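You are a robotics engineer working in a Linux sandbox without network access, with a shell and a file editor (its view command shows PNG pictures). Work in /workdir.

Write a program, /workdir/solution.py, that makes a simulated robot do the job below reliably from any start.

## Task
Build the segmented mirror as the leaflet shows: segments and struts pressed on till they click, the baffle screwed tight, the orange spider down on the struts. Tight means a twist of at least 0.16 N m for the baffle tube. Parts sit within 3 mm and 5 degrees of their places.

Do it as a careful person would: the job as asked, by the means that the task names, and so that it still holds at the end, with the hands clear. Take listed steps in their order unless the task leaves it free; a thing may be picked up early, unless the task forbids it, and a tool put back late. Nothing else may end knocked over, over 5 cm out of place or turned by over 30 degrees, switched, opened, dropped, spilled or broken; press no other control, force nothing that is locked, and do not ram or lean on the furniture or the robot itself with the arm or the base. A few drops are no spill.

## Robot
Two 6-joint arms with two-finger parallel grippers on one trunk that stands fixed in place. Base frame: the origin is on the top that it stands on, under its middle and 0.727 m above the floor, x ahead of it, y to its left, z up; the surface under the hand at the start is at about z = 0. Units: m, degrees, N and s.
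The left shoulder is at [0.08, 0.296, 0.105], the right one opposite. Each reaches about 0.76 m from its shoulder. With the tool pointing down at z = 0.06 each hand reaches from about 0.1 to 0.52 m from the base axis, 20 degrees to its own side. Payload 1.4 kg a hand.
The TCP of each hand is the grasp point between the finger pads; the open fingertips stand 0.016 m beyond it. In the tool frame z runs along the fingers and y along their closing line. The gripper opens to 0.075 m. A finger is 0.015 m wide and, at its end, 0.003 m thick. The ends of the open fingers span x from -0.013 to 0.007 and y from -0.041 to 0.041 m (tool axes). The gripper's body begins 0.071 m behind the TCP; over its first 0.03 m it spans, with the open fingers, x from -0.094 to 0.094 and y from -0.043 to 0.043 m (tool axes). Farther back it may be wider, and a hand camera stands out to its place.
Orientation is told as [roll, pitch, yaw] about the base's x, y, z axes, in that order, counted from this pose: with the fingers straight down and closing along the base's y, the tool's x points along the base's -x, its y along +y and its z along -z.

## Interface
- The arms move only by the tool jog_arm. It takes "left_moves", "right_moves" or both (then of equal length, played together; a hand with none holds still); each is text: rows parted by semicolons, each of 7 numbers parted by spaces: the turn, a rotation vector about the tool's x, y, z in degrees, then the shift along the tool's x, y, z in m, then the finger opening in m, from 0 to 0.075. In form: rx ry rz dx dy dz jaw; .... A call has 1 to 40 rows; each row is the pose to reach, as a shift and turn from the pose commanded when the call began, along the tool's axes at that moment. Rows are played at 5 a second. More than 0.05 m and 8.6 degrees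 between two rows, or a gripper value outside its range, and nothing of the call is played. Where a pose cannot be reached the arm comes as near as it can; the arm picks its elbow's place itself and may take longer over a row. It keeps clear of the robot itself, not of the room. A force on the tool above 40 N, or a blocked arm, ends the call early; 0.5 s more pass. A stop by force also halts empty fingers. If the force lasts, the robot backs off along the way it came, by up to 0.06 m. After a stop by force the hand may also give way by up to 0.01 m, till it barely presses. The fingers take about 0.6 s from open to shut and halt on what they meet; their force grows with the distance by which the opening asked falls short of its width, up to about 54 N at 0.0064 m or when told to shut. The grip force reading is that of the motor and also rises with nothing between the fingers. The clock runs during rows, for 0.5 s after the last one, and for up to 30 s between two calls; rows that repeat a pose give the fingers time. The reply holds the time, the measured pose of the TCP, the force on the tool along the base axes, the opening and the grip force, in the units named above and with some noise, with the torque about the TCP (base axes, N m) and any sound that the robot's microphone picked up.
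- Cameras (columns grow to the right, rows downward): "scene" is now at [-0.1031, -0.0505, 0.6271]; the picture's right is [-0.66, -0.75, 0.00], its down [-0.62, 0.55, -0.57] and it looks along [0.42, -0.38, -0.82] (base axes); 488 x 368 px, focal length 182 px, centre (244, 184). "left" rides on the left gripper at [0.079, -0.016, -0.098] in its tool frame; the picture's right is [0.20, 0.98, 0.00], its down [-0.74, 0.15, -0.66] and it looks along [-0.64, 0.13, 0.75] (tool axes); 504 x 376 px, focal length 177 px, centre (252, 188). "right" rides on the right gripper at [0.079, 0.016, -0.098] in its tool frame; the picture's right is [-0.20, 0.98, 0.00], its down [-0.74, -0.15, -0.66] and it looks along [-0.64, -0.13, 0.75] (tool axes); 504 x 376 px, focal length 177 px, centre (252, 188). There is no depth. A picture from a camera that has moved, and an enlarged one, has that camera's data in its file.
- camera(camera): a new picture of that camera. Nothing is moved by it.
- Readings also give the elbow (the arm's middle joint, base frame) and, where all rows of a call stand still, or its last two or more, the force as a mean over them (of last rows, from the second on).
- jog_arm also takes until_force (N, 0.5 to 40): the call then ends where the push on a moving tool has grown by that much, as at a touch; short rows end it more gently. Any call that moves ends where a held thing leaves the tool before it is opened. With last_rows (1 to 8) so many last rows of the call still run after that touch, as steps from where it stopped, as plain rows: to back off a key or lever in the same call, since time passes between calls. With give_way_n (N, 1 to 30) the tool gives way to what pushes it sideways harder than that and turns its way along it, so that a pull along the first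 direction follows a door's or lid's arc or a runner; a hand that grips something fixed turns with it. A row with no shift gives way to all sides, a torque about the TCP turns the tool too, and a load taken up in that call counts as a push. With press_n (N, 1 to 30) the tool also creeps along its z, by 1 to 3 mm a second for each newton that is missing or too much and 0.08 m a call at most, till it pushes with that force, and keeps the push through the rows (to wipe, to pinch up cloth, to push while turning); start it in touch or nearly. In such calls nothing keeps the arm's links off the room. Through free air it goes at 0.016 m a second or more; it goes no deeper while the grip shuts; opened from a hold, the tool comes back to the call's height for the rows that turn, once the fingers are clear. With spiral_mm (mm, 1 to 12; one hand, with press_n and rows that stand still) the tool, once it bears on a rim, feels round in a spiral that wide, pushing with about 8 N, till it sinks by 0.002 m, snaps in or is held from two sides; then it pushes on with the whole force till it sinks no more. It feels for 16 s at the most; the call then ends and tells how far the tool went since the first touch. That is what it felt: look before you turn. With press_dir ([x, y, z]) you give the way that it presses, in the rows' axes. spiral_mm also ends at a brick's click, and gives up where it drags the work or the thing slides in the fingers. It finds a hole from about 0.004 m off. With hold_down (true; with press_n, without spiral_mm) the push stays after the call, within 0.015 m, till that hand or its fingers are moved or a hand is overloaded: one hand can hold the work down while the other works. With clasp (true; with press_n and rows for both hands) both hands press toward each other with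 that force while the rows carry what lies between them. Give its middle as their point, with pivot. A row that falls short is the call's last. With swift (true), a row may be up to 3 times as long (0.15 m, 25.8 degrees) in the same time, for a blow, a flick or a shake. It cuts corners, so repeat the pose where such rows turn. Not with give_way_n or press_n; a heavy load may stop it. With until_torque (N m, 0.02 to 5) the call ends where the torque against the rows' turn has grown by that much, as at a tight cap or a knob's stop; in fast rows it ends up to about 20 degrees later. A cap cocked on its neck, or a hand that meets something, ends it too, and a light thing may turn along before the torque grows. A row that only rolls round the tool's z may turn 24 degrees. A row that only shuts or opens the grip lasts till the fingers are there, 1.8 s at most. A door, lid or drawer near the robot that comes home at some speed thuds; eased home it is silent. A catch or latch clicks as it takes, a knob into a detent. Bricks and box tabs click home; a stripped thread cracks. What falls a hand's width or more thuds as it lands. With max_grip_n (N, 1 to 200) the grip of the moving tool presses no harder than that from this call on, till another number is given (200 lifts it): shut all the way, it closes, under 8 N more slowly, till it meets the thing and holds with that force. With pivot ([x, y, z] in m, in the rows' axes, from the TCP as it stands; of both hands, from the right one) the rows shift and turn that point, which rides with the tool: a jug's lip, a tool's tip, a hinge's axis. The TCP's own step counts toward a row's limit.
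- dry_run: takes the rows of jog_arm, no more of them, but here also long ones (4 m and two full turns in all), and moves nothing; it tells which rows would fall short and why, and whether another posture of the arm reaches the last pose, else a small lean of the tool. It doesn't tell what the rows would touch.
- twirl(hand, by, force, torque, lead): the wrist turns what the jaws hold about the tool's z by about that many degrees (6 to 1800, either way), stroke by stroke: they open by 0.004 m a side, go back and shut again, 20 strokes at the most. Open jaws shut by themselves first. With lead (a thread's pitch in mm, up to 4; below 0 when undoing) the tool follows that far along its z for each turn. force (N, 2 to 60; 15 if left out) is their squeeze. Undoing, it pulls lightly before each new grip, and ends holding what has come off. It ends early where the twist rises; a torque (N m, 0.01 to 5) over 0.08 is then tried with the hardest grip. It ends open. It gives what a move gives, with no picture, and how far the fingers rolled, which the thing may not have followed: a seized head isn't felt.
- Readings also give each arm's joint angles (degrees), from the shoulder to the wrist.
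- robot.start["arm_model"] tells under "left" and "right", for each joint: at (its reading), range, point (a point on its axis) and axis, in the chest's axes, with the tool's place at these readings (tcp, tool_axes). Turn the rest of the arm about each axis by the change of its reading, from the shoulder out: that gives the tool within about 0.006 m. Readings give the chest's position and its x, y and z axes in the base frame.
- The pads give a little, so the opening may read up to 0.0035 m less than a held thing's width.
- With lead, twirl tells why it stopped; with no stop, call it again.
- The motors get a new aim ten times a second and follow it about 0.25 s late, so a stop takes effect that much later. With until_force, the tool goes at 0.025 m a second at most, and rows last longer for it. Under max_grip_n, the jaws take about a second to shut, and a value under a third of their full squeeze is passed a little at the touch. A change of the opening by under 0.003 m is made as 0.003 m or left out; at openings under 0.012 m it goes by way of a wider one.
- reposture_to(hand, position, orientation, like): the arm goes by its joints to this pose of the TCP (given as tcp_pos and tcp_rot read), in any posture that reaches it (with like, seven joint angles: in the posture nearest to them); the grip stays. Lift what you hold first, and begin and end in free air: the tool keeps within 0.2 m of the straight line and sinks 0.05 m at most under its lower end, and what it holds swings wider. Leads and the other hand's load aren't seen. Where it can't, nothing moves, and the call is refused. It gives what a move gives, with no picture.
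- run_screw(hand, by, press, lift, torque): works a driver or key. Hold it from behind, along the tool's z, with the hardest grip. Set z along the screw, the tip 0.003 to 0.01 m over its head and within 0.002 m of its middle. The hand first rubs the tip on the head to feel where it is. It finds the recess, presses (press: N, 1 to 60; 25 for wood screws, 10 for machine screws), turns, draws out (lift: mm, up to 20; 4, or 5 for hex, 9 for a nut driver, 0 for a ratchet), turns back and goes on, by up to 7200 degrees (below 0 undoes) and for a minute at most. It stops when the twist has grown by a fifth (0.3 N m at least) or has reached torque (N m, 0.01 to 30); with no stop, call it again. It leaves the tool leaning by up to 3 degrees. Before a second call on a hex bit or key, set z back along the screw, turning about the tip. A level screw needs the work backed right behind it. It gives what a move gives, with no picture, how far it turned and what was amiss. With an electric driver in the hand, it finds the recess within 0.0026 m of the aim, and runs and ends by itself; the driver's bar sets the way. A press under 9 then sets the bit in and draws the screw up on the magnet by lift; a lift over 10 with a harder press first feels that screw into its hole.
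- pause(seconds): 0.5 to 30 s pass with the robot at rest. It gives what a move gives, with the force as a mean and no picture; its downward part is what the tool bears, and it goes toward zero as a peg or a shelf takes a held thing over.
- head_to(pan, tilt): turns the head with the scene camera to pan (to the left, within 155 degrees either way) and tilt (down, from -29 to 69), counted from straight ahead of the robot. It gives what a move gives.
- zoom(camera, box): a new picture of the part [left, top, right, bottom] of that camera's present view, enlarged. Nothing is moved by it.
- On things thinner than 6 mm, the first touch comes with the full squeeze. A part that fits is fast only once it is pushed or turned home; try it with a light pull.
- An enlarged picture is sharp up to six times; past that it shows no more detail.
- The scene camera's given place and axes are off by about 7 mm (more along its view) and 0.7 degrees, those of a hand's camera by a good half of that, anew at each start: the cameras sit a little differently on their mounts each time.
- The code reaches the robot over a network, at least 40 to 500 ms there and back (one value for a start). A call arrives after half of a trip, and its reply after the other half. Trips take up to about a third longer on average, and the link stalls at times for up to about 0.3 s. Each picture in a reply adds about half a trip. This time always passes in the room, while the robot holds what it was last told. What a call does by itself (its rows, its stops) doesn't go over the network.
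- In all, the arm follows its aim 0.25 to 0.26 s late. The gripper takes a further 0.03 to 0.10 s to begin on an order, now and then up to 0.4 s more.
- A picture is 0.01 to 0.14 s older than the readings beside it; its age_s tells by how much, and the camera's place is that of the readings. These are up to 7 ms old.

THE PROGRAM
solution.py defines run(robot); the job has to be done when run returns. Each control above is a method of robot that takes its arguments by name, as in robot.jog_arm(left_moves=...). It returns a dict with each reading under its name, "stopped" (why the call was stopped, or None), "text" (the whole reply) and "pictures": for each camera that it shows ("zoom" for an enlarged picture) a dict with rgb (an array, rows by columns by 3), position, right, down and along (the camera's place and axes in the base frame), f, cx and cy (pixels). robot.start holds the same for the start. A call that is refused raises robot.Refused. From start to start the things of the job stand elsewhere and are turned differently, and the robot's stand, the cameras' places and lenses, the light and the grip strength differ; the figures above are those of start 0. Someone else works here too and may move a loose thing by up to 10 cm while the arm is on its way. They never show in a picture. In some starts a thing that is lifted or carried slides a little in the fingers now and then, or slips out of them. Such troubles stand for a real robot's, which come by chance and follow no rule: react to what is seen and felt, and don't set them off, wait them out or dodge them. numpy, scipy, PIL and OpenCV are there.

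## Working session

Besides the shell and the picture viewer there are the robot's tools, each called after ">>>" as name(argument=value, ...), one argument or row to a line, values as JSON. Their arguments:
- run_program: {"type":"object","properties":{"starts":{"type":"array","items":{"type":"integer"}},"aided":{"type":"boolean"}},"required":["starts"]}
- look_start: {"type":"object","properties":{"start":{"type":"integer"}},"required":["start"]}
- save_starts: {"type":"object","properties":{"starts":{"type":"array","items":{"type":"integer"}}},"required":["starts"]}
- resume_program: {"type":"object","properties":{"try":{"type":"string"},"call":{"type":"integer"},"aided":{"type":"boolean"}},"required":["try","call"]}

Start 0 reads:
clock: 0.0
left_tcp_pos: [0.387, 0.2197, 0.1436]
left_tcp_rot: [-0.2, 0.2, -0.4]
left_contact_force: [0.2, -0.2, -0.3]
left_ft_torque: [0.0, 0.0, -0.01]
left_gripper_width: 0.075
left_finger_force: 0.1
left_joint angles: [12.2, 24.9, 0.0, 69.9, 85.4, 89.7, 11.8]
left_elbow: [0.188, 0.272, 0.3452]
right_tcp_pos: [0.3992, -0.2979, 0.1311]
right_tcp_rot: [0.3, -0.3, -0.3]
right_contact_force: [-1.6, -0.8, -0.2]
right_ft_torque: [-0.04, 0.02, 0.02]
right_gripper_width: 0.075
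right_finger_force: 0.0
right_joint angles: [0.2, 24.9, 0.0, 72.7, 82.1, 89.7, 0.5]
right_elbow: [0.1912, -0.3, 0.344]
chest position: [-0.0001, -0.0001, 0.105]
chest axes: [[1.0, 0.0, 0.0], [0.0, 1.0, 0.0], [0.0, 0.0, 1.0]]
head pan, tilt: [-41.6, 55.6]
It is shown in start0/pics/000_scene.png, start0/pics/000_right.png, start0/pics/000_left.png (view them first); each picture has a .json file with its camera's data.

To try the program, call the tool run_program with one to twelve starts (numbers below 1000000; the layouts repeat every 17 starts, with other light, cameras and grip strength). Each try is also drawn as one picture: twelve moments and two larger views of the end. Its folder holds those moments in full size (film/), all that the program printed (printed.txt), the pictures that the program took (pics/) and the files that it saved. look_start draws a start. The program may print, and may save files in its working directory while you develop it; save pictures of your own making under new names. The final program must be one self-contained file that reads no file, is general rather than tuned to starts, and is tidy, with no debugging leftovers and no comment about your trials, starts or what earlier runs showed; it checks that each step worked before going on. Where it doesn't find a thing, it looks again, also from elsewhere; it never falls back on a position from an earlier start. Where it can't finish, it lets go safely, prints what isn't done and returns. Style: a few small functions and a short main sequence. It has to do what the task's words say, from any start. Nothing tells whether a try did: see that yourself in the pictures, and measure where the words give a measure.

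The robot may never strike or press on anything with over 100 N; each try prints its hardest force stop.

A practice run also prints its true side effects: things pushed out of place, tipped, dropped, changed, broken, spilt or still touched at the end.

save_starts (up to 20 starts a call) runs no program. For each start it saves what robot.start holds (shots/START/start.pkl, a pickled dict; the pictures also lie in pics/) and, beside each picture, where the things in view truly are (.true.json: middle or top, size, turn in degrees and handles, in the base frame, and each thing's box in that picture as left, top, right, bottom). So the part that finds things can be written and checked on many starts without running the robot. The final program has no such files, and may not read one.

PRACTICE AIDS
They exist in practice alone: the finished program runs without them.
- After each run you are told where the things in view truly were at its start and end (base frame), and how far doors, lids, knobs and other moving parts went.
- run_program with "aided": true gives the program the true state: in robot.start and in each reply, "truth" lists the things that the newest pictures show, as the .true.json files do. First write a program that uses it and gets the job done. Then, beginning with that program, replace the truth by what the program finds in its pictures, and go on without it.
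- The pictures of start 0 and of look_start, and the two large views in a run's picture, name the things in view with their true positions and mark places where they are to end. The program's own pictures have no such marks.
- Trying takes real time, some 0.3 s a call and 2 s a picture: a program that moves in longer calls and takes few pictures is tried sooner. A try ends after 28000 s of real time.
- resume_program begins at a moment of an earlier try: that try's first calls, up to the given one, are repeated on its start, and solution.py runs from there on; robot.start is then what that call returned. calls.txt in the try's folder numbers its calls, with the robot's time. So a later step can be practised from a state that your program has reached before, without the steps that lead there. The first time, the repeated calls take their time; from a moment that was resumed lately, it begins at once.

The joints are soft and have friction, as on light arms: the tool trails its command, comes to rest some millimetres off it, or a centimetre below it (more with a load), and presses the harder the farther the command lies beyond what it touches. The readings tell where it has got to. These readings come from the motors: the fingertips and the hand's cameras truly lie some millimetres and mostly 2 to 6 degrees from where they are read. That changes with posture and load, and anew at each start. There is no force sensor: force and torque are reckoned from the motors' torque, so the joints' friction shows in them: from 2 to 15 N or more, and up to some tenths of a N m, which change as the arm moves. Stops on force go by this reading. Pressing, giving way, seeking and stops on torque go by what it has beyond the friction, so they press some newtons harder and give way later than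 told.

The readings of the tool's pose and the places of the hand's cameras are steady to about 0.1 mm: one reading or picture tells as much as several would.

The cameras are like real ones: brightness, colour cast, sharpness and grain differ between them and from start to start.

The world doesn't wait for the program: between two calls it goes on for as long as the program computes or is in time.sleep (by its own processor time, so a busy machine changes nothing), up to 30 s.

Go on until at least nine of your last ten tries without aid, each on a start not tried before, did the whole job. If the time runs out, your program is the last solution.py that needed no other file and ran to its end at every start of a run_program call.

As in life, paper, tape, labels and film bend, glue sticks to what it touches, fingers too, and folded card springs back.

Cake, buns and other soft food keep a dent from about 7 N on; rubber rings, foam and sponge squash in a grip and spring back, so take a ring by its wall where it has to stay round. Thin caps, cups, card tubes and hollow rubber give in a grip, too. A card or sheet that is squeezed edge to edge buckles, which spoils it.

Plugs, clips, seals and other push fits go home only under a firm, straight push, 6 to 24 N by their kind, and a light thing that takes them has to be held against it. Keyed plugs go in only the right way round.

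```bash
cd /workdir; ls -laR . | head -50; cat start0/pics/*.json; nproc; free -g; python3 -V; python3 -c "import numpy, scipy, cv2, PIL; print(numpy.__version__, scipy.__version__, cv2.__version__, PIL.__version__)"; pip list 2>/dev/null
```

```text
.:
total 16
drwxr-xr-x  4 agent agent 4096 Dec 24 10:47 .
drwxr-xr-x 22 root  root  4096 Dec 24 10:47 ..
drwxr-xr-x  2 agent agent 4096 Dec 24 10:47 pics
drwxr-xr-x  3 agent agent 4096 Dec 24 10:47 start0

./pics:
total 8
drwxr-xr-x 2 agent agent 4096 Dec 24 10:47 .
drwxr-xr-x 4 agent agent 4096 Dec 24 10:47 ..

./start0:
total 12
drwxr-xr-x 3 agent agent 4096 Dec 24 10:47 .
drwxr-xr-x 4 agent agent 4096 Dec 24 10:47 ..
drwxr-xr-x 2 agent agent 4096 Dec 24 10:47 pics

./start0/pics:
total 748
drwxr-xr-x 2 agent agent   4096 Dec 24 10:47 .
drwxr-xr-x 3 agent agent   4096 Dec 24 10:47 ..
-rw-r--r-- 1 agent agent    198 Jan  1  1970 000_left.json
-rw-r--r-- 1 agent agent 196455 Jan  1  1970 000_left.png
-rw-r--r-- 1 agent agent    199 Jan  1  1970 000_right.json
-rw-r--r-- 1 agent agent 303039 Jan  1  1970 000_right.png
-rw-r--r-- 1 agent agent    199 Jan  1  1970 000_scene.json
-rw-r--r-- 1 agent agent 243099 Jan  1  1970 000_scene.png
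{"position": [0.3082, 0.2041, 0.2427], "right": [-0.1957, 0.9807, -0.002], "down": [0.7418, 0.1495, 0.6537], "along": [0.6413, 0.1266, -0.7567], "f": 177.0, "cx": 252.0, "cy": 188.0, "age_s": 0.013}{"position": [0.3201, -0.2813, 0.2295], "right": [0.2084, 0.9781, 0.0061], "down": [0.7341, -0.1605, 0.6598], "along": [0.6463, -0.133, -0.7514], "f": 177.0, "cx": 252.0, "cy": 188.0, "age_s": 0.045}{"position": [-0.1031, -0.0505, 0.6271], "right": [-0.664, -0.7478, 0.0], "down": [-0.6169, 0.5478, -0.5651], "along": [0.4225, -0.3752, -0.825], "f": 182.5, "cx": 244.0, "cy": 184.0, "age_s": 0.033}2
               total        used        free      shared  buff/cache   available
Mem:               3           0           3           0           0           3
Swap:              0           0           0
Python 3.13.15
2.3.5 1.16.1 4.12.0 12.3.0
```

View /workdir/start0/pics/000_scene.png

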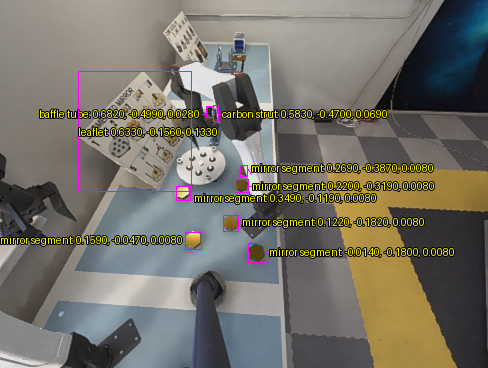

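View /workdir/start0/pics/000_right.png

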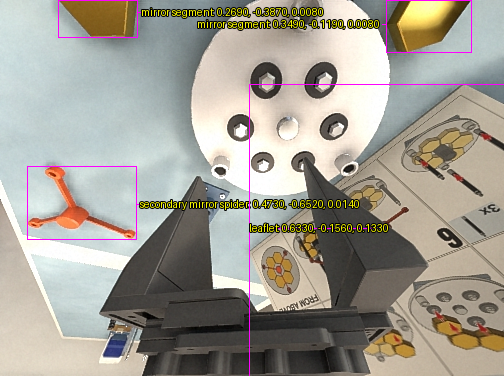

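View /workdir/start0/pics/000_left.png

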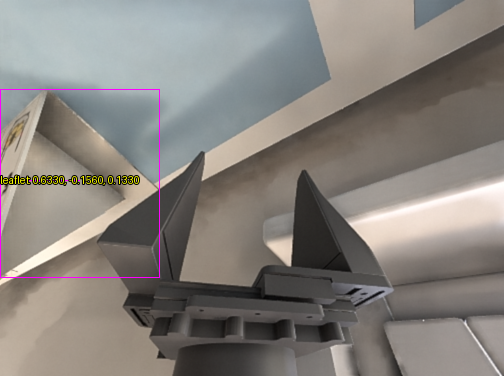

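>>> save_starts(
  starts=[0,1,2,3,4,5,6,7,8,9,10,11,12,13,14,15,16],
)

```text
shots/0: start.pkl, pics/000_scene.true.json, pics/000_right.true.json, pics/000_left.true.json
shots/1: start.pkl, pics/000_scene.true.json, pics/000_right.true.json, pics/000_left.true.json
shots/2: start.pkl, pics/000_scene.true.json, pics/000_right.true.json, pics/000_left.true.json
shots/3: start.pkl, pics/000_scene.true.json, pics/000_right.true.json, pics/000_left.true.json
shots/4: start.pkl, pics/000_scene.true.json, pics/000_right.true.json, pics/000_left.true.json
shots/5: start.pkl, pics/000_scene.true.json, pics/000_right.true.json, pics/000_left.true.json
shots/6: start.pkl, pics/000_scene.true.json, pics/000_right.true.json, pics/000_left.true.json
shots/7: start.pkl, pics/000_scene.true.json, pics/000_right.true.json, pics/000_left.true.json
shots/8: start.pkl, pics/000_scene.true.json, pics/000_right.true.json, pics/000_left.true.json
shots/9: start.pkl, pics/000_scene.true.json, pics/000_right.true.json, pics/000_left.true.json
shots/10: start.pkl, pics/000_scene.true.json, pics/000_right.true.json, pics/000_left.true.json
shots/11: start.pkl, pics/000_scene.true.json, pics/000_right.true.json, pics/000_left.true.json
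shots/12: start.pkl, pics/000_scene.true.json, pics/000_right.true.json, pics/000_left.true.json
shots/13: start.pkl, pics/000_scene.true.json, pics/000_right.true.json, pics/000_left.true.json
shots/14: start.pkl, pics/000_scene.true.json, pics/000_right.true.json, pics/000_left.true.json
shots/15: start.pkl, pics/000_scene.true.json, pics/000_right.true.json, pics/000_left.true.json
shots/16: start.pkl, pics/000_scene.true.json, pics/000_right.true.json, pics/000_left.true.json
```

```bash
cd /workdir; ls -la shots/0 shots/0/pics; for f in shots/0/pics/*.true.json; do echo $f; cat $f; echo; done; python3 -c "
import pickle
d=pickle.load(open('shots/0/start.pkl','rb'))
for k,v in d.items():
    if k=='pictures':
        for c,p in v.items(): print(c,{a:(b if a!='rgb' else b.shape) for a,b in p.items()})
    else: print(k,':',v)
"
```

```text
shots/0:
total 1656
drwxr-xr-x  3 agent agent    4096 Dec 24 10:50 .
drwxr-xr-x 19 agent agent    4096 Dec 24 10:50 ..
drwxr-xr-x  2 agent agent    4096 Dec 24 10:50 pics
-rw-r--r--  1 agent agent 1680507 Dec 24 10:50 start.pkl

shots/0/pics:
total 776
drwxr-xr-x 2 agent agent   4096 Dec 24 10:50 .
drwxr-xr-x 3 agent agent   4096 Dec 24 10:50 ..
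-rw-r--r-- 1 agent agent    198 Jan  1  1970 000_left.json
-rw-r--r-- 1 agent agent 206811 Jan  1  1970 000_left.png
-rw-r--r-- 1 agent agent   1502 Jan  1  1970 000_left.true.json
-rw-r--r-- 1 agent agent    199 Jan  1  1970 000_right.json
-rw-r--r-- 1 agent agent 308766 Jan  1  1970 000_right.png
-rw-r--r-- 1 agent agent   1583 Jan  1  1970 000_right.true.json
-rw-r--r-- 1 agent agent    199 Jan  1  1970 000_scene.json
-rw-r--r-- 1 agent agent 237578 Jan  1  1970 000_scene.png
-rw-r--r-- 1 agent agent   1735 Jan  1  1970 000_scene.true.json
shots/0/pics/000_left.true.json
{"time_s": 0.0, "things": [{"name": "secondary mirror spider", "centre": [0.473, -0.652, 0.014], "size": [0.173, 0.153, 0.028], "yaw": 180.0, "tilt": 0, "foot_top_z": [0.0, 0.028]}, {"name": "mirror segment", "centre": [-0.014, -0.18, 0.008], "size": [0.05, 0.058, 0.016], "yaw": 178.0, "tilt": 0, "foot_top_z": [0.0, 0.016]}, {"name": "mirror segment", "centre": [0.122, -0.182, 0.008], "size": [0.05, 0.058, 0.016], "yaw": 161.0, "tilt": 0, "foot_top_z": [0.0, 0.016]}, {"name": "mirror segment", "centre": [0.349, -0.119, 0.008], "size": [0.05, 0.058, 0.016], "yaw": 1.0, "tilt": 0, "foot_top_z": [0.0, 0.016]}, {"name": "mirror segment", "centre": [0.269, -0.387, 0.008], "size": [0.05, 0.058, 0.016], "yaw": 45.0, "tilt": 0, "foot_top_z": [0.0, 0.016]}, {"name": "mirror segment", "centre": [0.22, -0.319, 0.008], "size": [0.05, 0.058, 0.016], "yaw": -142.0, "tilt": 0, "foot_top_z": [0.0, 0.016]}, {"name": "mirror segment", "centre": [0.159, -0.047, 0.008], "size": [0.05, 0.058, 0.016], "yaw": 178.0, "tilt": 0, "foot_top_z": [0.0, 0.016]}, {"name": "baffle tube", "centre": [0.682, -0.499, 0.028], "size": [0.034, 0.034, 0.056], "yaw": -168.0, "tilt": 0, "foot_top_z": [0.0, 0.056]}, {"name": "carbon strut", "centre":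 [0.583, -0.47, 0.069], "size": [0.012, 0.012, 0.128], "yaw": -45.0, "tilt": 0, "foot_top_z": [0.005, 0.133]}, {"name": "leaflet", "centre": [0.633, -0.156, 0.133], "size": [0.42, 0.193, 0.265], "yaw": -51.0, "tilt": 0, "foot_top_z": [0.0, 0.265], "box": [0, 89, 159, 277]}]}
shots/0/pics/000_right.true.json
{"time_s": 0.0, "things": [{"name": "secondary mirror spider", "centre": [0.473, -0.652, 0.014], "size": [0.173, 0.153, 0.028], "yaw": 180.0, "tilt": 0, "foot_top_z": [0.0, 0.028], "box": [27, 166, 136, 239]}, {"name": "mirror segment", "centre": [-0.014, -0.18, 0.008], "size": [0.05, 0.058, 0.016], "yaw": 178.0, "tilt": 0, "foot_top_z": [0.0, 0.016]}, {"name": "mirror segment", "centre": [0.122, -0.182, 0.008], "size": [0.05, 0.058, 0.016], "yaw": 161.0, "tilt": 0, "foot_top_z": [0.0, 0.016]}, {"name": "mirror segment", "centre": [0.349, -0.119, 0.008], "size": [0.05, 0.058, 0.016], "yaw": 1.0, "tilt": 0, "foot_top_z": [0.0, 0.016], "box": [386, 0, 471, 52]}, {"name": "mirror segment", "centre": [0.269, -0.387, 0.008], "size": [0.05, 0.058, 0.016], "yaw": 45.0, "tilt": 0, "foot_top_z": [0.0, 0.016], "box": [58, 0, 137, 37]}, {"name": "mirror segment", "centre": [0.22, -0.319, 0.008], "size": [0.05, 0.058, 0.016], "yaw": -142.0, "tilt": 0, "foot_top_z": [0.0, 0.016]}, {"name": "mirror segment", "centre": [0.159, -0.047, 0.008], "size": [0.05, 0.058, 0.016], "yaw": 178.0, "tilt": 0, "foot_top_z": [0.0, 0.016]}, {"name": "baffle tube", "centre": [0.682, -0.499, 0.028], "size": [0.034, 0.034, 0.056], "yaw": -168.0, "tilt": 0, "foot_top_z": [0.0, 0.056]}, {"name": "carbon strut", "centre": [0.583, -0.47, 0.069], "size": [0.012, 0.012, 0.128], "yaw": -45.0, "tilt": 0, "foot_top_z": [0.005, 0.133]}, {"name": "leaflet", "centre": [0.633, -0.156, 0.133], "size": [0.42, 0.193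, 0.265], "yaw": -51.0, "tilt": 0, "foot_top_z": [0.0, 0.265], "box": [249, 84, 504, 376]}]}
shots/0/pics/000_scene.true.json
{"time_s": 0.0, "things": [{"name": "secondary mirror spider", "centre": [0.473, -0.652, 0.014], "size": [0.173, 0.153, 0.028], "yaw": 180.0, "tilt": 0, "foot_top_z": [0.0, 0.028]}, {"name": "mirror segment", "centre": [-0.014, -0.18, 0.008], "size": [0.05, 0.058, 0.016], "yaw": 178.0, "tilt": 0, "foot_top_z": [0.0, 0.016], "box": [248, 243, 265, 262]}, {"name": "mirror segment", "centre": [0.122, -0.182, 0.008], "size": [0.05, 0.058, 0.016], "yaw": 161.0, "tilt": 0, "foot_top_z": [0.0, 0.016], "box": [223, 215, 238, 231]}, {"name": "mirror segment", "centre": [0.349, -0.119, 0.008], "size": [0.05, 0.058, 0.016], "yaw": 1.0, "tilt": 0, "foot_top_z": [0.0, 0.016], "box": [176, 186, 190, 200]}, {"name": "mirror segment", "centre": [0.269, -0.387, 0.008], "size": [0.05, 0.058, 0.016], "yaw": 45.0, "tilt": 0, "foot_top_z": [0.0, 0.016], "box": [240, 165, 247, 176]}, {"name": "mirror segment", "centre": [0.22, -0.319, 0.008], "size": [0.05, 0.058, 0.016], "yaw": -142.0, "tilt": 0, "foot_top_z": [0.0, 0.016], "box": [235, 179, 248, 192]}, {"name": "mirror segment", "centre": [0.159, -0.047, 0.008], "size": [0.05, 0.058, 0.016], "yaw": 178.0, "tilt": 0, "foot_top_z": [0.0, 0.016], "box": [185, 232, 201, 249]}, {"name": "baffle tube", "centre": [0.682, -0.499, 0.028], "size": [0.034, 0.034, 0.056], "yaw": -168.0, "tilt": 0, "foot_top_z": [0.0, 0.056], "box": [206, 106, 213, 117]}, {"name": "carbon strut", "centre": [0.583, -0.47, 0.069], "size": [0.012, 0.012, 0.128], "yaw": -45.0, "tilt": 0, "foot_top_z": [0.005, 0.133], "box": [213, 105, 218, 121]}, {"name": "leaflet", "centre": [0.633, -0.156, 0.133], "size": [0.42, 0.193, 0.265], "yaw": -51.0, "tilt":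 0, "foot_top_z": [0.0, 0.265], "box": [78, 71, 191, 191]}]}
stopped : None
text : clock: 0.0
left_tcp_pos: [0.387, 0.2197, 0.1436]
left_tcp_rot: [-0.2, 0.2, -0.4]
left_contact_force: [0.2, -0.2, -0.3]
left_ft_torque: [0.0, 0.0, -0.01]
left_gripper_width: 0.075
left_finger_force: 0.1
left_joint angles: [12.2, 24.9, 0.0, 69.9, 85.4, 89.7, 11.8]
left_elbow: [0.188, 0.272, 0.3452]
right_tcp_pos: [0.3992, -0.2979, 0.1311]
right_tcp_rot: [0.3, -0.3, -0.3]
right_contact_force: [-1.6, -0.8, -0.2]
right_ft_torque: [-0.04, 0.02, 0.02]
right_gripper_width: 0.075
right_finger_force: 0.0
right_joint angles: [0.2, 24.9, 0.0, 72.7, 82.1, 89.7, 0.5]
right_elbow: [0.1912, -0.3, 0.344]
chest position: [-0.0001, -0.0001, 0.105]
chest axes: [[1.0, 0.0, 0.0], [0.0, 1.0, 0.0], [0.0, 0.0, 1.0]]
head pan, tilt: [-41.6, 55.6]
clock : 0.0
left_tcp_pos : [0.387, 0.2197, 0.1436]
left_tcp_rot : [-0.2, 0.2, -0.4]
left_contact_force : [0.2, -0.2, -0.3]
left_ft_torque : [0.0, 0.0, -0.01]
left_gripper_width : 0.075
left_finger_force : 0.1
left_joint angles : [12.2, 24.9, 0.0, 69.9, 85.4, 89.7, 11.8]
left_elbow : [0.188, 0.272, 0.3452]
right_tcp_pos : [0.3992, -0.2979, 0.1311]
right_tcp_rot : [0.3, -0.3, -0.3]
right_contact_force : [-1.6, -0.8, -0.2]
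right_ft_torque : [-0.04, 0.02, 0.02]
right_gripper_width : 0.075
right_finger_force : 0.0
right_joint angles : [0.2, 24.9, 0.0, 72.7, 82.1, 89.7, 0.5]
right_elbow : [0.1912, -0.3, 0.344]
chest position : [-0.0001, -0.0001, 0.105]
chest axes : [[1.0, 0.0, 0.0], [0.0, 1.0, 0.0], [0.0, 0.0, 1.0]]
head pan, tilt : [-41.6, 55.6]
scene {'position': array([-0.1031, -0.0505,  0.6271]), 'right': array([-0.664 , -0.7478,  0.    ]), 'down': array([-0.6169,  0.5478, -0.5651]), 'along': array([ 0.4225, -0.3752, -0.825 ]), 'f': 182.5, 'cx': 244.0, 'cy': 184.0, 'age_s': 0.033, 'rgb': (368, 488, 3)}
right {'position': array([ 0.3201, -0.2813,  0.2295]), 'right': array([0.2084, 0.9781, 0.0061]), 'down': array([ 0.7341, -0.1605,  0.6598]), 'along': array([ 0.6463, -0.133 , -0.7514]), 'f': 177.0, 'cx': 252.0, 'cy': 188.0, 'age_s': 0.045, 'rgb': (376, 504, 3)}
left {'position': array([0.3082, 0.2041, 0.2427]), 'right': array([-0.1957,  0.9807, -0.002 ]), 'down': array([0.7418, 0.1495, 0.6537]), 'along': array([ 0.6413,  0.1266, -0.7567]), 'f': 177.0, 'cx': 252.0, 'cy': 188.0, 'age_s': 0.013, 'rgb': (376, 504, 3)}
arm_model : {'left': {'at': [12.17, 24.89, 0.0, 69.91, 85.37, 89.75, 11.8], 'range': [[-148.0, 173.0], [-88.0, 118.0], [0.0, 0.0], [2.0, 175.0], [-88.0, 88.0], [2.0, 178.0], [-118.0, 118.0]], 'point': [[0.06, 0.3, -0.0409], [0.0795, 0.2958, 0.0], [0.0795, 0.2958, 0.0], [0.1882, 0.2723, 0.2395], [0.4317, 0.2198, 0.2788], [0.4701, 0.2116, 0.2047], [0.4314, 0.2198, 0.1695]], 'axis': [[0.0, 0.0, -1.0], [0.2108, 0.9775, 0.0], [0.0, 0.0, 0.0], [0.2108, 0.9775, 0.0], [0.2108, 0.9775, 0.0], [0.9775, -0.2108, -0.003], [0.0038, 0.0037, 1.0]], 'slides': [False, False, False, False, False, False, False], 'tcp': [0.3869, 0.2196, 0.0387], 'tool_axes': [[-1.0, 0.0065, 0.0038], [0.0065, 1.0, -0.0037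], [-0.0038, -0.0037, -1.0]]}, 'right': {'at': [0.19, 24.9, 0.0, 72.72, 82.11, 89.75, 0.46], 'range': [[-148.0, 173.0], [-88.0, 118.0], [0.0, 0.0], [2.0, 175.0], [-88.0, 88.0], [2.0, 178.0], [-118.0, 118.0]], 'point': [[0.06, -0.3, -0.0409], [0.08, -0.2999, 0.0], [0.08, -0.2999, 0.0], [0.1912, -0.2995, 0.2395], [0.442, -0.2987, 0.2665], [0.4818, -0.2986, 0.1927], [0.4425, -0.2985, 0.1572]], 'axis': [[0.0, 0.0, 1.0], [-0.0034, 1.0, 0.0], [0.0, 0.0, 0.0], [-0.0034, 1.0, 0.0], [-0.0034, 1.0, 0.0], [-1.0, -0.0034, -0.0047], [0.0047, 0.0045, -1.0]], 'slides': [False, False, False, False, False, False, False], 'tcp': [0.3991, -0.2978, 0.026], 'tool_axes': [[-1.0, 0.0046, -0.0047], [0.0045, 1.0, 0.0045], [0.0047, 0.0045, -1.0]]}}
```

```bash
cd /workdir; mkdir -p tmp; cat > tmp/mont.py <<'E'
import pickle, numpy as np, json
from PIL import Image, ImageDraw
for part,rng in enumerate([range(0,6),range(6,12),range(12,17)]):
    W=Image.new('RGB',(504*3,376*3))
    for half in range(2):
        W=Image.new('RGB',(504*3,376*3))
        for i,s in enumerate(list(rng)[half*3:half*3+3]):
            d=pickle.load(open(f'shots/{s}/start.pkl','rb'))
            for j,c in enumerate(['scene','left','right']):
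                im=Image.fromarray(d['pictures'][c]['rgb']); ImageDraw.Draw(im).text((3,3),f'{s} {c}',fill=(255,0,0))
                W.paste(im,(j*504,i*376))
        W.save(f'tmp/m{part*2+half}.png')
for s in range(17):
    d=pickle.load(open(f'shots/{s}/start.pkl','rb'))
    print(s, d['left_tcp_pos'], d['right_tcp_pos'], d['head pan, tilt'], d['chest position'], d['pictures']['scene']['position'], d['pictures']['scene']['f'], d['pictures']['right']['f'])
    t=json.load(open(f'shots/{s}/pics/000_scene.true.json'))
    for th in t['things']:
        print('    ',th['name'],th['centre'],th['size'],th['yaw'],th['tilt'], {k:v for k,v in th.items() if k not in ('name','centre','size','yaw','tilt','foot_top_z','box')})
E
python3 tmp/mont.py
```

```text
0 [0.387, 0.2197, 0.1436] [0.3992, -0.2979, 0.1311] [-41.6, 55.6] [-0.0001, -0.0001, 0.105] [-0.1031 -0.0505  0.6271] 182.5 177.0
     secondary mirror spider [0.473, -0.652, 0.014] [0.173, 0.153, 0.028] 180.0 0 {}
     mirror segment [-0.014, -0.18, 0.008] [0.05, 0.058, 0.016] 178.0 0 {}
     mirror segment [0.122, -0.182, 0.008] [0.05, 0.058, 0.016] 161.0 0 {}
     mirror segment [0.349, -0.119, 0.008] [0.05, 0.058, 0.016] 1.0 0 {}
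     mirror segment [0.269, -0.387, 0.008] [0.05, 0.058, 0.016] 45.0 0 {}
     mirror segment [0.22, -0.319, 0.008] [0.05, 0.058, 0.016] -142.0 0 {}
     mirror segment [0.159, -0.047, 0.008] [0.05, 0.058, 0.016] 178.0 0 {}
     baffle tube [0.682, -0.499, 0.028] [0.034, 0.034, 0.056] -168.0 0 {}
     carbon strut [0.583, -0.47, 0.069] [0.012, 0.012, 0.128] -45.0 0 {}
     leaflet [0.633, -0.156, 0.133] [0.42, 0.193, 0.265] -51.0 0 {}
1 [0.3871, 0.2199, 0.1484] [0.1586, -0.5403, 0.1319] [-30.2, 59.4] [-0.0001, 0.0001, 0.1049] [-0.0982 -0.0359  0.6222] 219.2 177.0
     secondary mirror spider [0.429, -0.556, 0.014] [0.173, 0.153, 0.028] 114.0 0 {}
     mirror segment [0.282, -0.052, 0.008] [0.05, 0.058, 0.016] -124.0 0 {}
     mirror segment [0.219, 0.014, 0.008] [0.05, 0.058, 0.016] -151.0 0 {}
     mirror segment [0.2, -0.321, 0.008] [0.05, 0.058, 0.016] 29.0 0 {}
     mirror segment [0.149, -0.048, 0.008] [0.05, 0.058, 0.016] 2.0 0 {}
     mirror segment [-0.042, -0.1, 0.008] [0.05, 0.058, 0.016] -137.0 0 {}
     mirror segment [0.139, -0.179, 0.008] [0.05, 0.058, 0.016] -74.0 0 {}
     baffle tube [0.279, -0.395, 0.028] [0.034, 0.034, 0.056] 179.0 0 {}
     carbon strut [0.442, -0.329, 0.069] [0.012, 0.012, 0.128] -45.0 0 {}
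     carbon strut [0.477, -0.364, 0.069] [0.012, 0.012, 0.128] -45.0 0 {}
     carbon strut [0.513, -0.4, 0.069] [0.012, 0.012, 0.128] -45.0 0 {}
     leaflet [0.542, -0.062, 0.133] [0.42, 0.193, 0.265] -53.0 0 {}
2 [0.3067, 0.2972, 0.1374] [0.1581, -0.5389, 0.1316] [-14.8, 58.2] [-0.0002, 0.0, 0.105] [-0.0895 -0.0187  0.6238] 229.9 177.0
     secondary mirror spider [0.492, -0.609, 0.014] [0.173, 0.153, 0.028] -174.0 0 {}
     mirror segment [0.169, 0.064, 0.008] [0.05, 0.058, 0.016] -65.0 0 {}
     mirror segment [0.32, -0.135, 0.008] [0.05, 0.058, 0.016] 53.0 0 {}
     mirror segment [0.319, -0.392, 0.008] [0.05, 0.058, 0.016] 100.0 0 {}
     mirror segment [0.264, -0.047, 0.008] [0.05, 0.058, 0.016] -121.0 0 {}
     mirror segment [0.163, -0.184, 0.008] [0.05, 0.058, 0.016] 53.0 0 {}
     mirror segment [0.071, -0.12, 0.008] [0.05, 0.058, 0.016] 94.0 0 {}
     baffle tube [0.382, -0.45, 0.028] [0.034, 0.034, 0.056] 160.0 0 {}
     carbon strut [0.513, -0.4, 0.069] [0.012, 0.012, 0.128] -45.0 0 {}
     carbon strut [0.548, -0.435, 0.069] [0.012, 0.012, 0.128] -45.0 0 {}
     carbon strut [0.583, -0.47, 0.069] [0.012, 0.012, 0.128] -45.0 0 {}
3 [0.3977, 0.2971, 0.1379] [0.3972, -0.2974, 0.1295] [-39.5, 56.9] [0.0, 0.0001, 0.1051] [-0.1025 -0.0473  0.6254] 217.1 177.0
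     secondary mirror spider [0.191, -0.715, 0.014] [0.173, 0.153, 0.028] -8.0 0 {}
     mirror segment [0.167, -0.164, 0.008] [0.05, 0.058, 0.016] 172.0 0 {}
     mirror segment [0.295, -0.195, 0.008] [0.05, 0.058, 0.016] 156.0 0 {}
     mirror segment [0.159, -0.063, 0.008] [0.05, 0.058, 0.016] -59.0 0 {}
     mirror segment [0.253, -0.041, 0.008] [0.05, 0.058, 0.016] -63.0 0 {}
     mirror segment [0.064, -0.11, 0.008] [0.05, 0.058, 0.016] -33.0 0 {}
     mirror segment [0.223, 0.055, 0.008] [0.05, 0.058, 0.016] -10.0 0 {}
     baffle tube [0.35, -0.524, 0.028] [0.034, 0.034, 0.056] 15.0 0 {}
     carbon strut [0.23, -0.495, 0.069] [0.012, 0.012, 0.128] -90.0 0 {}
     carbon strut [0.23, -0.545, 0.069] [0.012, 0.012, 0.128] -90.0 0 {}
     carbon strut [0.23, -0.595, 0.069] [0.012, 0.012, 0.128] -90.0 0 {}
     leaflet [0.5, -0.387, 0.133] [0.42, 0.193, 0.265] -88.0 0 {}
     coil shield [0.18, 0.34, 0.01] [0.048, 0.048, 0.019] -90.0 0 {}
4 [0.3081, 0.2975, 0.1363] [0.1584, -0.5388, 0.1304] [-20.4, 52.9] [-0.0001, -0.0, 0.1049] [-0.0857 -0.0277  0.6308] 215.4 177.0
     secondary mirror spider [0.469, -0.613, 0.014] [0.173, 0.153, 0.028] -38.0 0 {}
     mirror segment [0.317, -0.38, 0.008] [0.05, 0.058, 0.016] -120.0 0 {}
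     mirror segment [0.363, -0.484, 0.008] [0.05, 0.058, 0.016] 139.0 0 {}
     mirror segment [0.249, -0.102, 0.008] [0.05, 0.058, 0.016] -60.0 0 {}
     mirror segment [0.285, -0.187, 0.008] [0.05, 0.058, 0.016] 173.0 0 {}
     mirror segment [0.254, 0.029, 0.008] [0.05, 0.058, 0.016] -49.0 0 {}
     mirror segment [0.148, -0.04, 0.008] [0.05, 0.058, 0.016] -127.0 0 {}
     baffle tube [0.168, -0.178, 0.028] [0.034, 0.034, 0.056] -80.0 0 {}
     carbon strut [0.513, -0.4, 0.069] [0.012, 0.012, 0.128] -45.0 0 {}
     carbon strut [0.548, -0.435, 0.069] [0.012, 0.012, 0.128] -45.0 0 {}
     carbon strut [0.583, -0.47, 0.069] [0.012, 0.012, 0.128] -45.0 0 {}
     leaflet [0.54, -0.069, 0.133] [0.42, 0.193, 0.265] -50.0 0 {}
5 [0.3973, 0.2971, 0.1329] [0.3994, -0.2973, 0.1308] [19.8, 51.3] [-0.0, -0.0, 0.1049] [-0.0839  0.0274  0.633 ] 251.7 177.0
     secondary mirror spider [0.596, 0.358, 0.014] [0.173, 0.153, 0.028] 98.0 0 {}
     mirror segment [0.103, 0.162, 0.008] [0.05, 0.058, 0.016] -139.0 0 {}
     mirror segment [0.425, 0.162, 0.008] [0.05, 0.058, 0.016] -42.0 0 {}
     mirror segment [0.298, -0.048, 0.008] [0.05, 0.058, 0.016] 104.0 0 {}
     mirror segment [0.23, 0.198, 0.008] [0.05, 0.058, 0.016] 28.0 0 {}
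     mirror segment [0.34, 0.103, 0.008] [0.05, 0.058, 0.016] -43.0 0 {}
     mirror segment [0.258, 0.045, 0.008] [0.05, 0.058, 0.016] 154.0 0 {}
     baffle tube [0.392, 0.516, 0.028] [0.034, 0.034, 0.056] -89.0 0 {}
     carbon strut [0.47, 0.442, 0.069] [0.012, 0.012, 0.128] 45.0 0 {}
     carbon strut [0.506, 0.477, 0.069] [0.012, 0.012, 0.128] 45.0 0 {}
     carbon strut [0.541, 0.513, 0.069] [0.012, 0.012, 0.128] 45.0 0 {}
     leaflet [0.224, 0.578, 0.133] [0.42, 0.193, 0.265] 48.0 0 {}
6 [0.3875, 0.2196, 0.1433] [0.1584, -0.5388, 0.1313] [-28.9, 57.7] [0.0, -0.0001, 0.1051] [-0.0957 -0.0356  0.6243] 219.5 177.0
     secondary mirror spider [0.633, -0.553, 0.014] [0.173, 0.153, 0.028] 41.0 0 {}
     mirror segment [0.255, -0.384, 0.008] [0.05, 0.058, 0.016] -90.0 0 {}
     mirror segment [0.081, -0.098, 0.008] [0.05, 0.058, 0.016] 27.0 0 {}
     mirror segment [0.291, -0.112, 0.008] [0.05, 0.058, 0.016] 118.0 0 {}
     mirror segment [0.184, -0.033, 0.008] [0.05, 0.058, 0.016] 49.0 0 {}
     mirror segment [0.234, -0.246, 0.008] [0.05, 0.058, 0.016] 8.0 0 {}
     mirror segment [0.261, 0.066, 0.008] [0.05, 0.058, 0.016] -41.0 0 {}
     baffle tube [0.396, -0.368, 0.028] [0.034, 0.034, 0.056] -77.0 0 {}
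     carbon strut [0.477, -0.364, 0.069] [0.012, 0.012, 0.128] -45.0 0 {}
     carbon strut [0.513, -0.4, 0.069] [0.012, 0.012, 0.128] -45.0 0 {}
     carbon strut [0.548, -0.435, 0.069] [0.012, 0.012, 0.128] -45.0 0 {}
     leaflet [0.527, -0.07, 0.133] [0.42, 0.193, 0.265] -45.0 0 {}
7 [0.3006, 0.2416, 0.1314] [0.1587, -0.5394, 0.1312] [-43.3, 51.9] [0.0, -0.0001, 0.1051] [-0.1016 -0.0551  0.6322] 188.9 177.0
     secondary mirror spider [0.666, -0.573, 0.014] [0.173, 0.153, 0.028] 16.0 0 {}
     mirror segment [0.368, -0.443, 0.008] [0.05, 0.058, 0.016] -139.0 0 {}
     mirror segment [0.063, -0.093, 0.008] [0.05, 0.058, 0.016] 151.0 0 {}
     mirror segment [0.193, -0.192, 0.008] [0.05, 0.058, 0.016] 143.0 0 {}
     mirror segment [0.245, -0.119, 0.008] [0.05, 0.058, 0.016] -142.0 0 {}
     mirror segment [0.183, -0.364, 0.008] [0.05, 0.058, 0.016] -115.0 0 {}
     mirror segment [0.207, -0.047, 0.008] [0.05, 0.058, 0.016] 128.0 0 {}
     baffle tube [0.457, -0.469, 0.028] [0.034, 0.034, 0.056] -53.0 0 {}
     carbon strut [0.513, -0.4, 0.069] [0.012, 0.012, 0.128] -45.0 0 {}
     carbon strut [0.548, -0.435, 0.069] [0.012, 0.012, 0.128] -45.0 0 {}
     carbon strut [0.583, -0.47, 0.069] [0.012, 0.012, 0.128] -45.0 0 {}
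8 [0.389, 0.219, 0.1294] [0.1575, -0.5383, 0.131] [-15.3, 59.5] [-0.0, -0.0001, 0.105] [-0.0911 -0.0188  0.6222] 244.3 177.0
     secondary mirror spider [0.5, -0.593, 0.014] [0.173, 0.153, 0.028] 170.0 0 {}
     mirror segment [0.264, -0.323, 0.008] [0.05, 0.058, 0.016] 41.0 0 {}
     mirror segment [0.136, -0.102, 0.008] [0.05, 0.058, 0.016] 32.0 0 {}
     mirror segment [0.015, -0.151, 0.008] [0.05, 0.058, 0.016] 15.0 0 {}
     mirror segment [0.19, -0.201, 0.008] [0.05, 0.058, 0.016] 34.0 0 {}
     mirror segment [0.241, 0.132, 0.008] [0.05, 0.058, 0.016] -152.0 0 {}
     mirror segment [0.147, 0.044, 0.008] [0.05, 0.058, 0.016] 54.0 0 {}
     baffle tube [0.215, -0.412, 0.028] [0.034, 0.034, 0.056] 90.0 0 {}
     carbon strut [0.442, -0.329, 0.069] [0.012, 0.012, 0.128] -45.0 0 {}
     carbon strut [0.477, -0.364, 0.069] [0.012, 0.012, 0.128] -45.0 0 {}
     carbon strut [0.513, -0.4, 0.069] [0.012, 0.012, 0.128] -45.0 0 {}
     leaflet [0.517, -0.051, 0.133] [0.42, 0.193, 0.265] -43.0 0 {}
9 [0.3983, 0.2974, 0.1357] [0.3883, -0.2199, 0.1312] [7.3, 55.7] [-0.0001, 0.0002, 0.105] [-0.0846  0.0097  0.627 ] 225.1 177.0
     secondary mirror spider [0.213, -0.093, 0.014] [0.173, 0.153, 0.028] -162.0 0 {}
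     mirror segment [0.323, 0.426, 0.008] [0.05, 0.058, 0.016] 120.0 0 {}
     mirror segment [0.151, 0.229, 0.008] [0.05, 0.058, 0.016] -150.0 0 {}
     mirror segment [0.437, 0.366, 0.008] [0.05, 0.058, 0.016] 22.0 0 {}
     mirror segment [0.271, 0.293, 0.008] [0.05, 0.058, 0.016] 23.0 0 {}
     mirror segment [0.498, 0.628, 0.008] [0.05, 0.058, 0.016] 65.0 0 {}
     baffle tube [0.058, 0.142, 0.028] [0.034, 0.034, 0.056] -129.0 0 {}
     carbon strut [0.237, 0.124, 0.069] [0.012, 0.012, 0.128] -135.0 0 {}
     carbon strut [0.202, 0.088, 0.069] [0.012, 0.012, 0.128] -135.0 0 {}
     carbon strut [0.166, 0.053, 0.069] [0.012, 0.012, 0.128] -135.0 0 {}
     leaflet [0.569, 0.097, 0.133] [0.42, 0.193, 0.265] -127.0 0 {}
10 [0.3885, 0.2189, 0.132] [0.1587, -0.5395, 0.1315] [-31.6, 58.5] [-0.0001, 0.0001, 0.1049] [-0.0982 -0.0379  0.6233] 221.6 177.0
     secondary mirror spider [0.449, -0.553, 0.014] [0.173, 0.153, 0.028] 127.0 0 {}
     mirror segment [0.252, -0.096, 0.008] [0.05, 0.058, 0.016] -103.0 0 {}
     mirror segment [0.23, -0.285, 0.008] [0.05, 0.058, 0.016] 178.0 0 {}
     mirror segment [0.278, -0.372, 0.008] [0.05, 0.058, 0.016] -39.0 0 {}
     mirror segment [0.151, -0.194, 0.008] [0.05, 0.058, 0.016] -141.0 0 {}
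     mirror segment [-0.002, -0.198, 0.008] [0.05, 0.058, 0.016] 76.0 0 {}
     mirror segment [0.179, -0.002, 0.008] [0.05, 0.058, 0.016] -91.0 0 {}
     baffle tube [0.239, -0.447, 0.028] [0.034, 0.034, 0.056] 36.0 0 {}
     carbon strut [0.477, -0.364, 0.069] [0.012, 0.012, 0.128] -45.0 0 {}
     carbon strut [0.513, -0.4, 0.069] [0.012, 0.012, 0.128] -45.0 0 {}
     carbon strut [0.548, -0.435, 0.069] [0.012, 0.012, 0.128] -45.0 0 {}
     leaflet [0.57, -0.152, 0.133] [0.42, 0.193, 0.265] -50.0 0 {}
11 [0.3997, 0.2972, 0.118] [0.3997, -0.2972, 0.1308] [15.0, 55.3] [-0.0001, -0.0001, 0.105] [-0.0862  0.0198  0.6276] 206.0 177.0
     secondary mirror spider [0.671, 0.395, 0.014] [0.173, 0.153, 0.028] 62.0 0 {}
     mirror segment [0.178, 0.28, 0.008] [0.05, 0.058, 0.016] 91.0 0 {}
     mirror segment [0.46, 0.235, 0.008] [0.05, 0.058, 0.016] 0.0 0 {}
     mirror segment [0.396, 0.073, 0.008] [0.05, 0.058, 0.016] 150.0 0 {}
     mirror segment [0.107, 0.128, 0.008] [0.05, 0.058, 0.016] 118.0 0 {}
     mirror segment [0.271, -0.088, 0.008] [0.05, 0.058, 0.016] 177.0 0 {}
     mirror segment [0.251, 0.173, 0.008] [0.05, 0.058, 0.016] -87.0 0 {}
     baffle tube [0.35, 0.135, 0.028] [0.034, 0.034, 0.056] -140.0 0 {}
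     carbon strut [0.47, 0.442, 0.069] [0.012, 0.012, 0.128] 45.0 0 {}
     carbon strut [0.506, 0.477, 0.069] [0.012, 0.012, 0.128] 45.0 0 {}
     carbon strut [0.541, 0.513, 0.069] [0.012, 0.012, 0.128] 45.0 0 {}
     leaflet [0.223, 0.558, 0.133] [0.42, 0.193, 0.265] 46.0 0 {}
12 [0.2998, 0.2415, 0.131] [0.1577, -0.5384, 0.1308] [-12.3, 51.9] [0.0001, -0.0, 0.105] [-0.0816 -0.0172  0.6321] 185.0 177.0
     secondary mirror spider [0.627, -0.657, 0.014] [0.173, 0.153, 0.028] -131.0 0 {}
     mirror segment [0.26, -0.277, 0.008] [0.05, 0.058, 0.016] -24.0 0 {}
     mirror segment [0.15, -0.213, 0.008] [0.05, 0.058, 0.016] -104.0 0 {}
     mirror segment [0.35, -0.37, 0.008] [0.05, 0.058, 0.016] 149.0 0 {}
     mirror segment [0.248, -0.163, 0.008] [0.05, 0.058, 0.016] -24.0 0 {}
     mirror segment [0.286, -0.071, 0.008] [0.05, 0.058, 0.016] -55.0 0 {}
     mirror segment [0.103, -0.028, 0.008] [0.05, 0.058, 0.016] 69.0 0 {}
     baffle tube [0.443, -0.505, 0.028] [0.034, 0.034, 0.056] -161.0 0 {}
     carbon strut [0.513, -0.4, 0.069] [0.012, 0.012, 0.128] -45.0 0 {}
     carbon strut [0.548, -0.435, 0.069] [0.012, 0.012, 0.128] -45.0 0 {}
     carbon strut [0.583, -0.47, 0.069] [0.012, 0.012, 0.128] -45.0 0 {}
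     coil shield [-0.113, 0.156, 0.01] [0.048, 0.048, 0.019] -45.0 0 {}
13 [0.3999, 0.2973, 0.1159] [0.3973, -0.2975, 0.1314] [-22.5, 63.0] [0.0001, 0.0, 0.105] [-0.0983 -0.0257  0.6179] 194.6 177.0
     secondary mirror spider [0.125, 0.107, 0.014] [0.173, 0.153, 0.028] -146.0 0 {}
     mirror segment [0.664, -0.446, 0.008] [0.05, 0.058, 0.016] 132.0 0 {}
     mirror segment [0.404, -0.147, 0.008] [0.05, 0.058, 0.016] 112.0 0 {}
     mirror segment [0.445, -0.331, 0.008] [0.05, 0.058, 0.016] -172.0 0 {}
     mirror segment [0.505, -0.454, 0.008] [0.05, 0.058, 0.016] 151.0 0 {}
     mirror segment [0.572, -0.285, 0.008] [0.05, 0.058, 0.016] 106.0 0 {}
     mirror segment [0.34, -0.446, 0.008] [0.05, 0.058, 0.016] 128.0 0 {}
     baffle tube [0.244, -0.133, 0.028] [0.034, 0.034, 0.056] 146.0 0 {}
     carbon strut [0.194, -0.166, 0.069] [0.012, 0.012, 0.128] 135.0 0 {}
     carbon strut [0.159, -0.131, 0.069] [0.012, 0.012, 0.128] 135.0 0 {}
     carbon strut [0.124, -0.095, 0.069] [0.012, 0.012, 0.128] 135.0 0 {}
     leaflet [0.229, -0.562, 0.133] [0.42, 0.193, 0.265] 134.0 0 {}
14 [0.3889, 0.2189, 0.1386] [0.1581, -0.5386, 0.1294] [-16.7, 51.6] [0.0, 0.0001, 0.1051] [-0.0828 -0.0231  0.6326] 210.5 177.0
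     secondary mirror spider [0.524, -0.612, 0.014] [0.173, 0.153, 0.028] 149.0 0 {}
     mirror segment [0.333, -0.407, 0.008] [0.05, 0.058, 0.016] 105.0 0 {}
     mirror segment [0.395, -0.477, 0.008] [0.05, 0.058, 0.016] 177.0 0 {}
     mirror segment [0.191, -0.242, 0.008] [0.05, 0.058, 0.016] 25.0 0 {}
     mirror segment [0.235, -0.143, 0.008] [0.05, 0.058, 0.016] 49.0 0 {}
     mirror segment [0.358, 0.076, 0.008] [0.05, 0.058, 0.016] -87.0 0 {}
     mirror segment [0.24, -0.36, 0.008] [0.05, 0.058, 0.016] 155.0 0 {}
     baffle tube [0.704, -0.386, 0.028] [0.034, 0.034, 0.056] -161.0 0 {}
     carbon strut [0.513, -0.4, 0.069] [0.012, 0.012, 0.128] -45.0 0 {}
     carbon strut [0.548, -0.435, 0.069] [0.012, 0.012, 0.128] -45.0 0 {}
     carbon strut [0.583, -0.47, 0.069] [0.012, 0.012, 0.128] -45.0 0 {}
     leaflet [0.574, -0.103, 0.133] [0.42, 0.193, 0.265] -37.0 0 {}
15 [0.3002, 0.242, 0.1316] [0.1582, -0.5386, 0.1314] [-22.0, 55.4] [0.0001, -0.0001, 0.1049] [-0.0893 -0.0287  0.6273] 245.0 177.0
     secondary mirror spider [0.562, -0.651, 0.014] [0.173, 0.153, 0.028] -179.0 0 {}
     mirror segment [0.152, -0.172, 0.008] [0.05, 0.058, 0.016] 149.0 0 {}
     mirror segment [0.251, -0.06, 0.008] [0.05, 0.058, 0.016] -154.0 0 {}
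     mirror segment [0.092, -0.091, 0.008] [0.05, 0.058, 0.016] -3.0 0 {}
     mirror segment [0.274, -0.28, 0.008] [0.05, 0.058, 0.016] 46.0 0 {}
     mirror segment [0.362, -0.135, 0.008] [0.05, 0.058, 0.016] -41.0 0 {}
     mirror segment [0.137, 0.002, 0.008] [0.05, 0.058, 0.016] -78.0 0 {}
     baffle tube [0.385, -0.375, 0.028] [0.034, 0.034, 0.056] -155.0 0 {}
     carbon strut [0.513, -0.4, 0.069] [0.012, 0.012, 0.128] -45.0 0 {}
     carbon strut [0.548, -0.435, 0.069] [0.012, 0.012, 0.128] -45.0 0 {}
     carbon strut [0.583, -0.47, 0.069] [0.012, 0.012, 0.128] -45.0 0 {}
     leaflet [0.51, -0.033, 0.133] [0.42, 0.193, 0.265] -47.0 0 {}
16 [0.3006, 0.242, 0.1318] [0.1586, -0.5393, 0.1313] [-18.3, 56.0] [0.0001, 0.0001, 0.1052] [-0.0882 -0.0238  0.6266] 189.3 177.0
     secondary mirror spider [0.618, -0.625, 0.014] [0.173, 0.153, 0.028] 81.0 0 {}
     mirror segment [0.376, -0.415, 0.008] [0.05, 0.058, 0.016] -8.0 0 {}
     mirror segment [0.318, -0.064, 0.008] [0.05, 0.058, 0.016] 23.0 0 {}
     mirror segment [0.25, -0.171, 0.008] [0.05, 0.058, 0.016] -63.0 0 {}
     mirror segment [0.259, 0.02, 0.008] [0.05, 0.058, 0.016] -104.0 0 {}
     mirror segment [0.204, -0.319, 0.008] [0.05, 0.058, 0.016] 156.0 0 {}
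     mirror segment [0.105, -0.1, 0.008] [0.05, 0.058, 0.016] -158.0 0 {}
     baffle tube [0.395, -0.517, 0.028] [0.034, 0.034, 0.056] -86.0 0 {}
     carbon strut [0.513, -0.4, 0.069] [0.012, 0.012, 0.128] -45.0 0 {}
     carbon strut [0.548, -0.435, 0.069] [0.012, 0.012, 0.128] -45.0 0 {}
     carbon strut [0.583, -0.47, 0.069] [0.012, 0.012, 0.128] -45.0 0 {}
     coil shield [-0.113, 0.156, 0.01] [0.048, 0.048, 0.019] -45.0 0 {}
```

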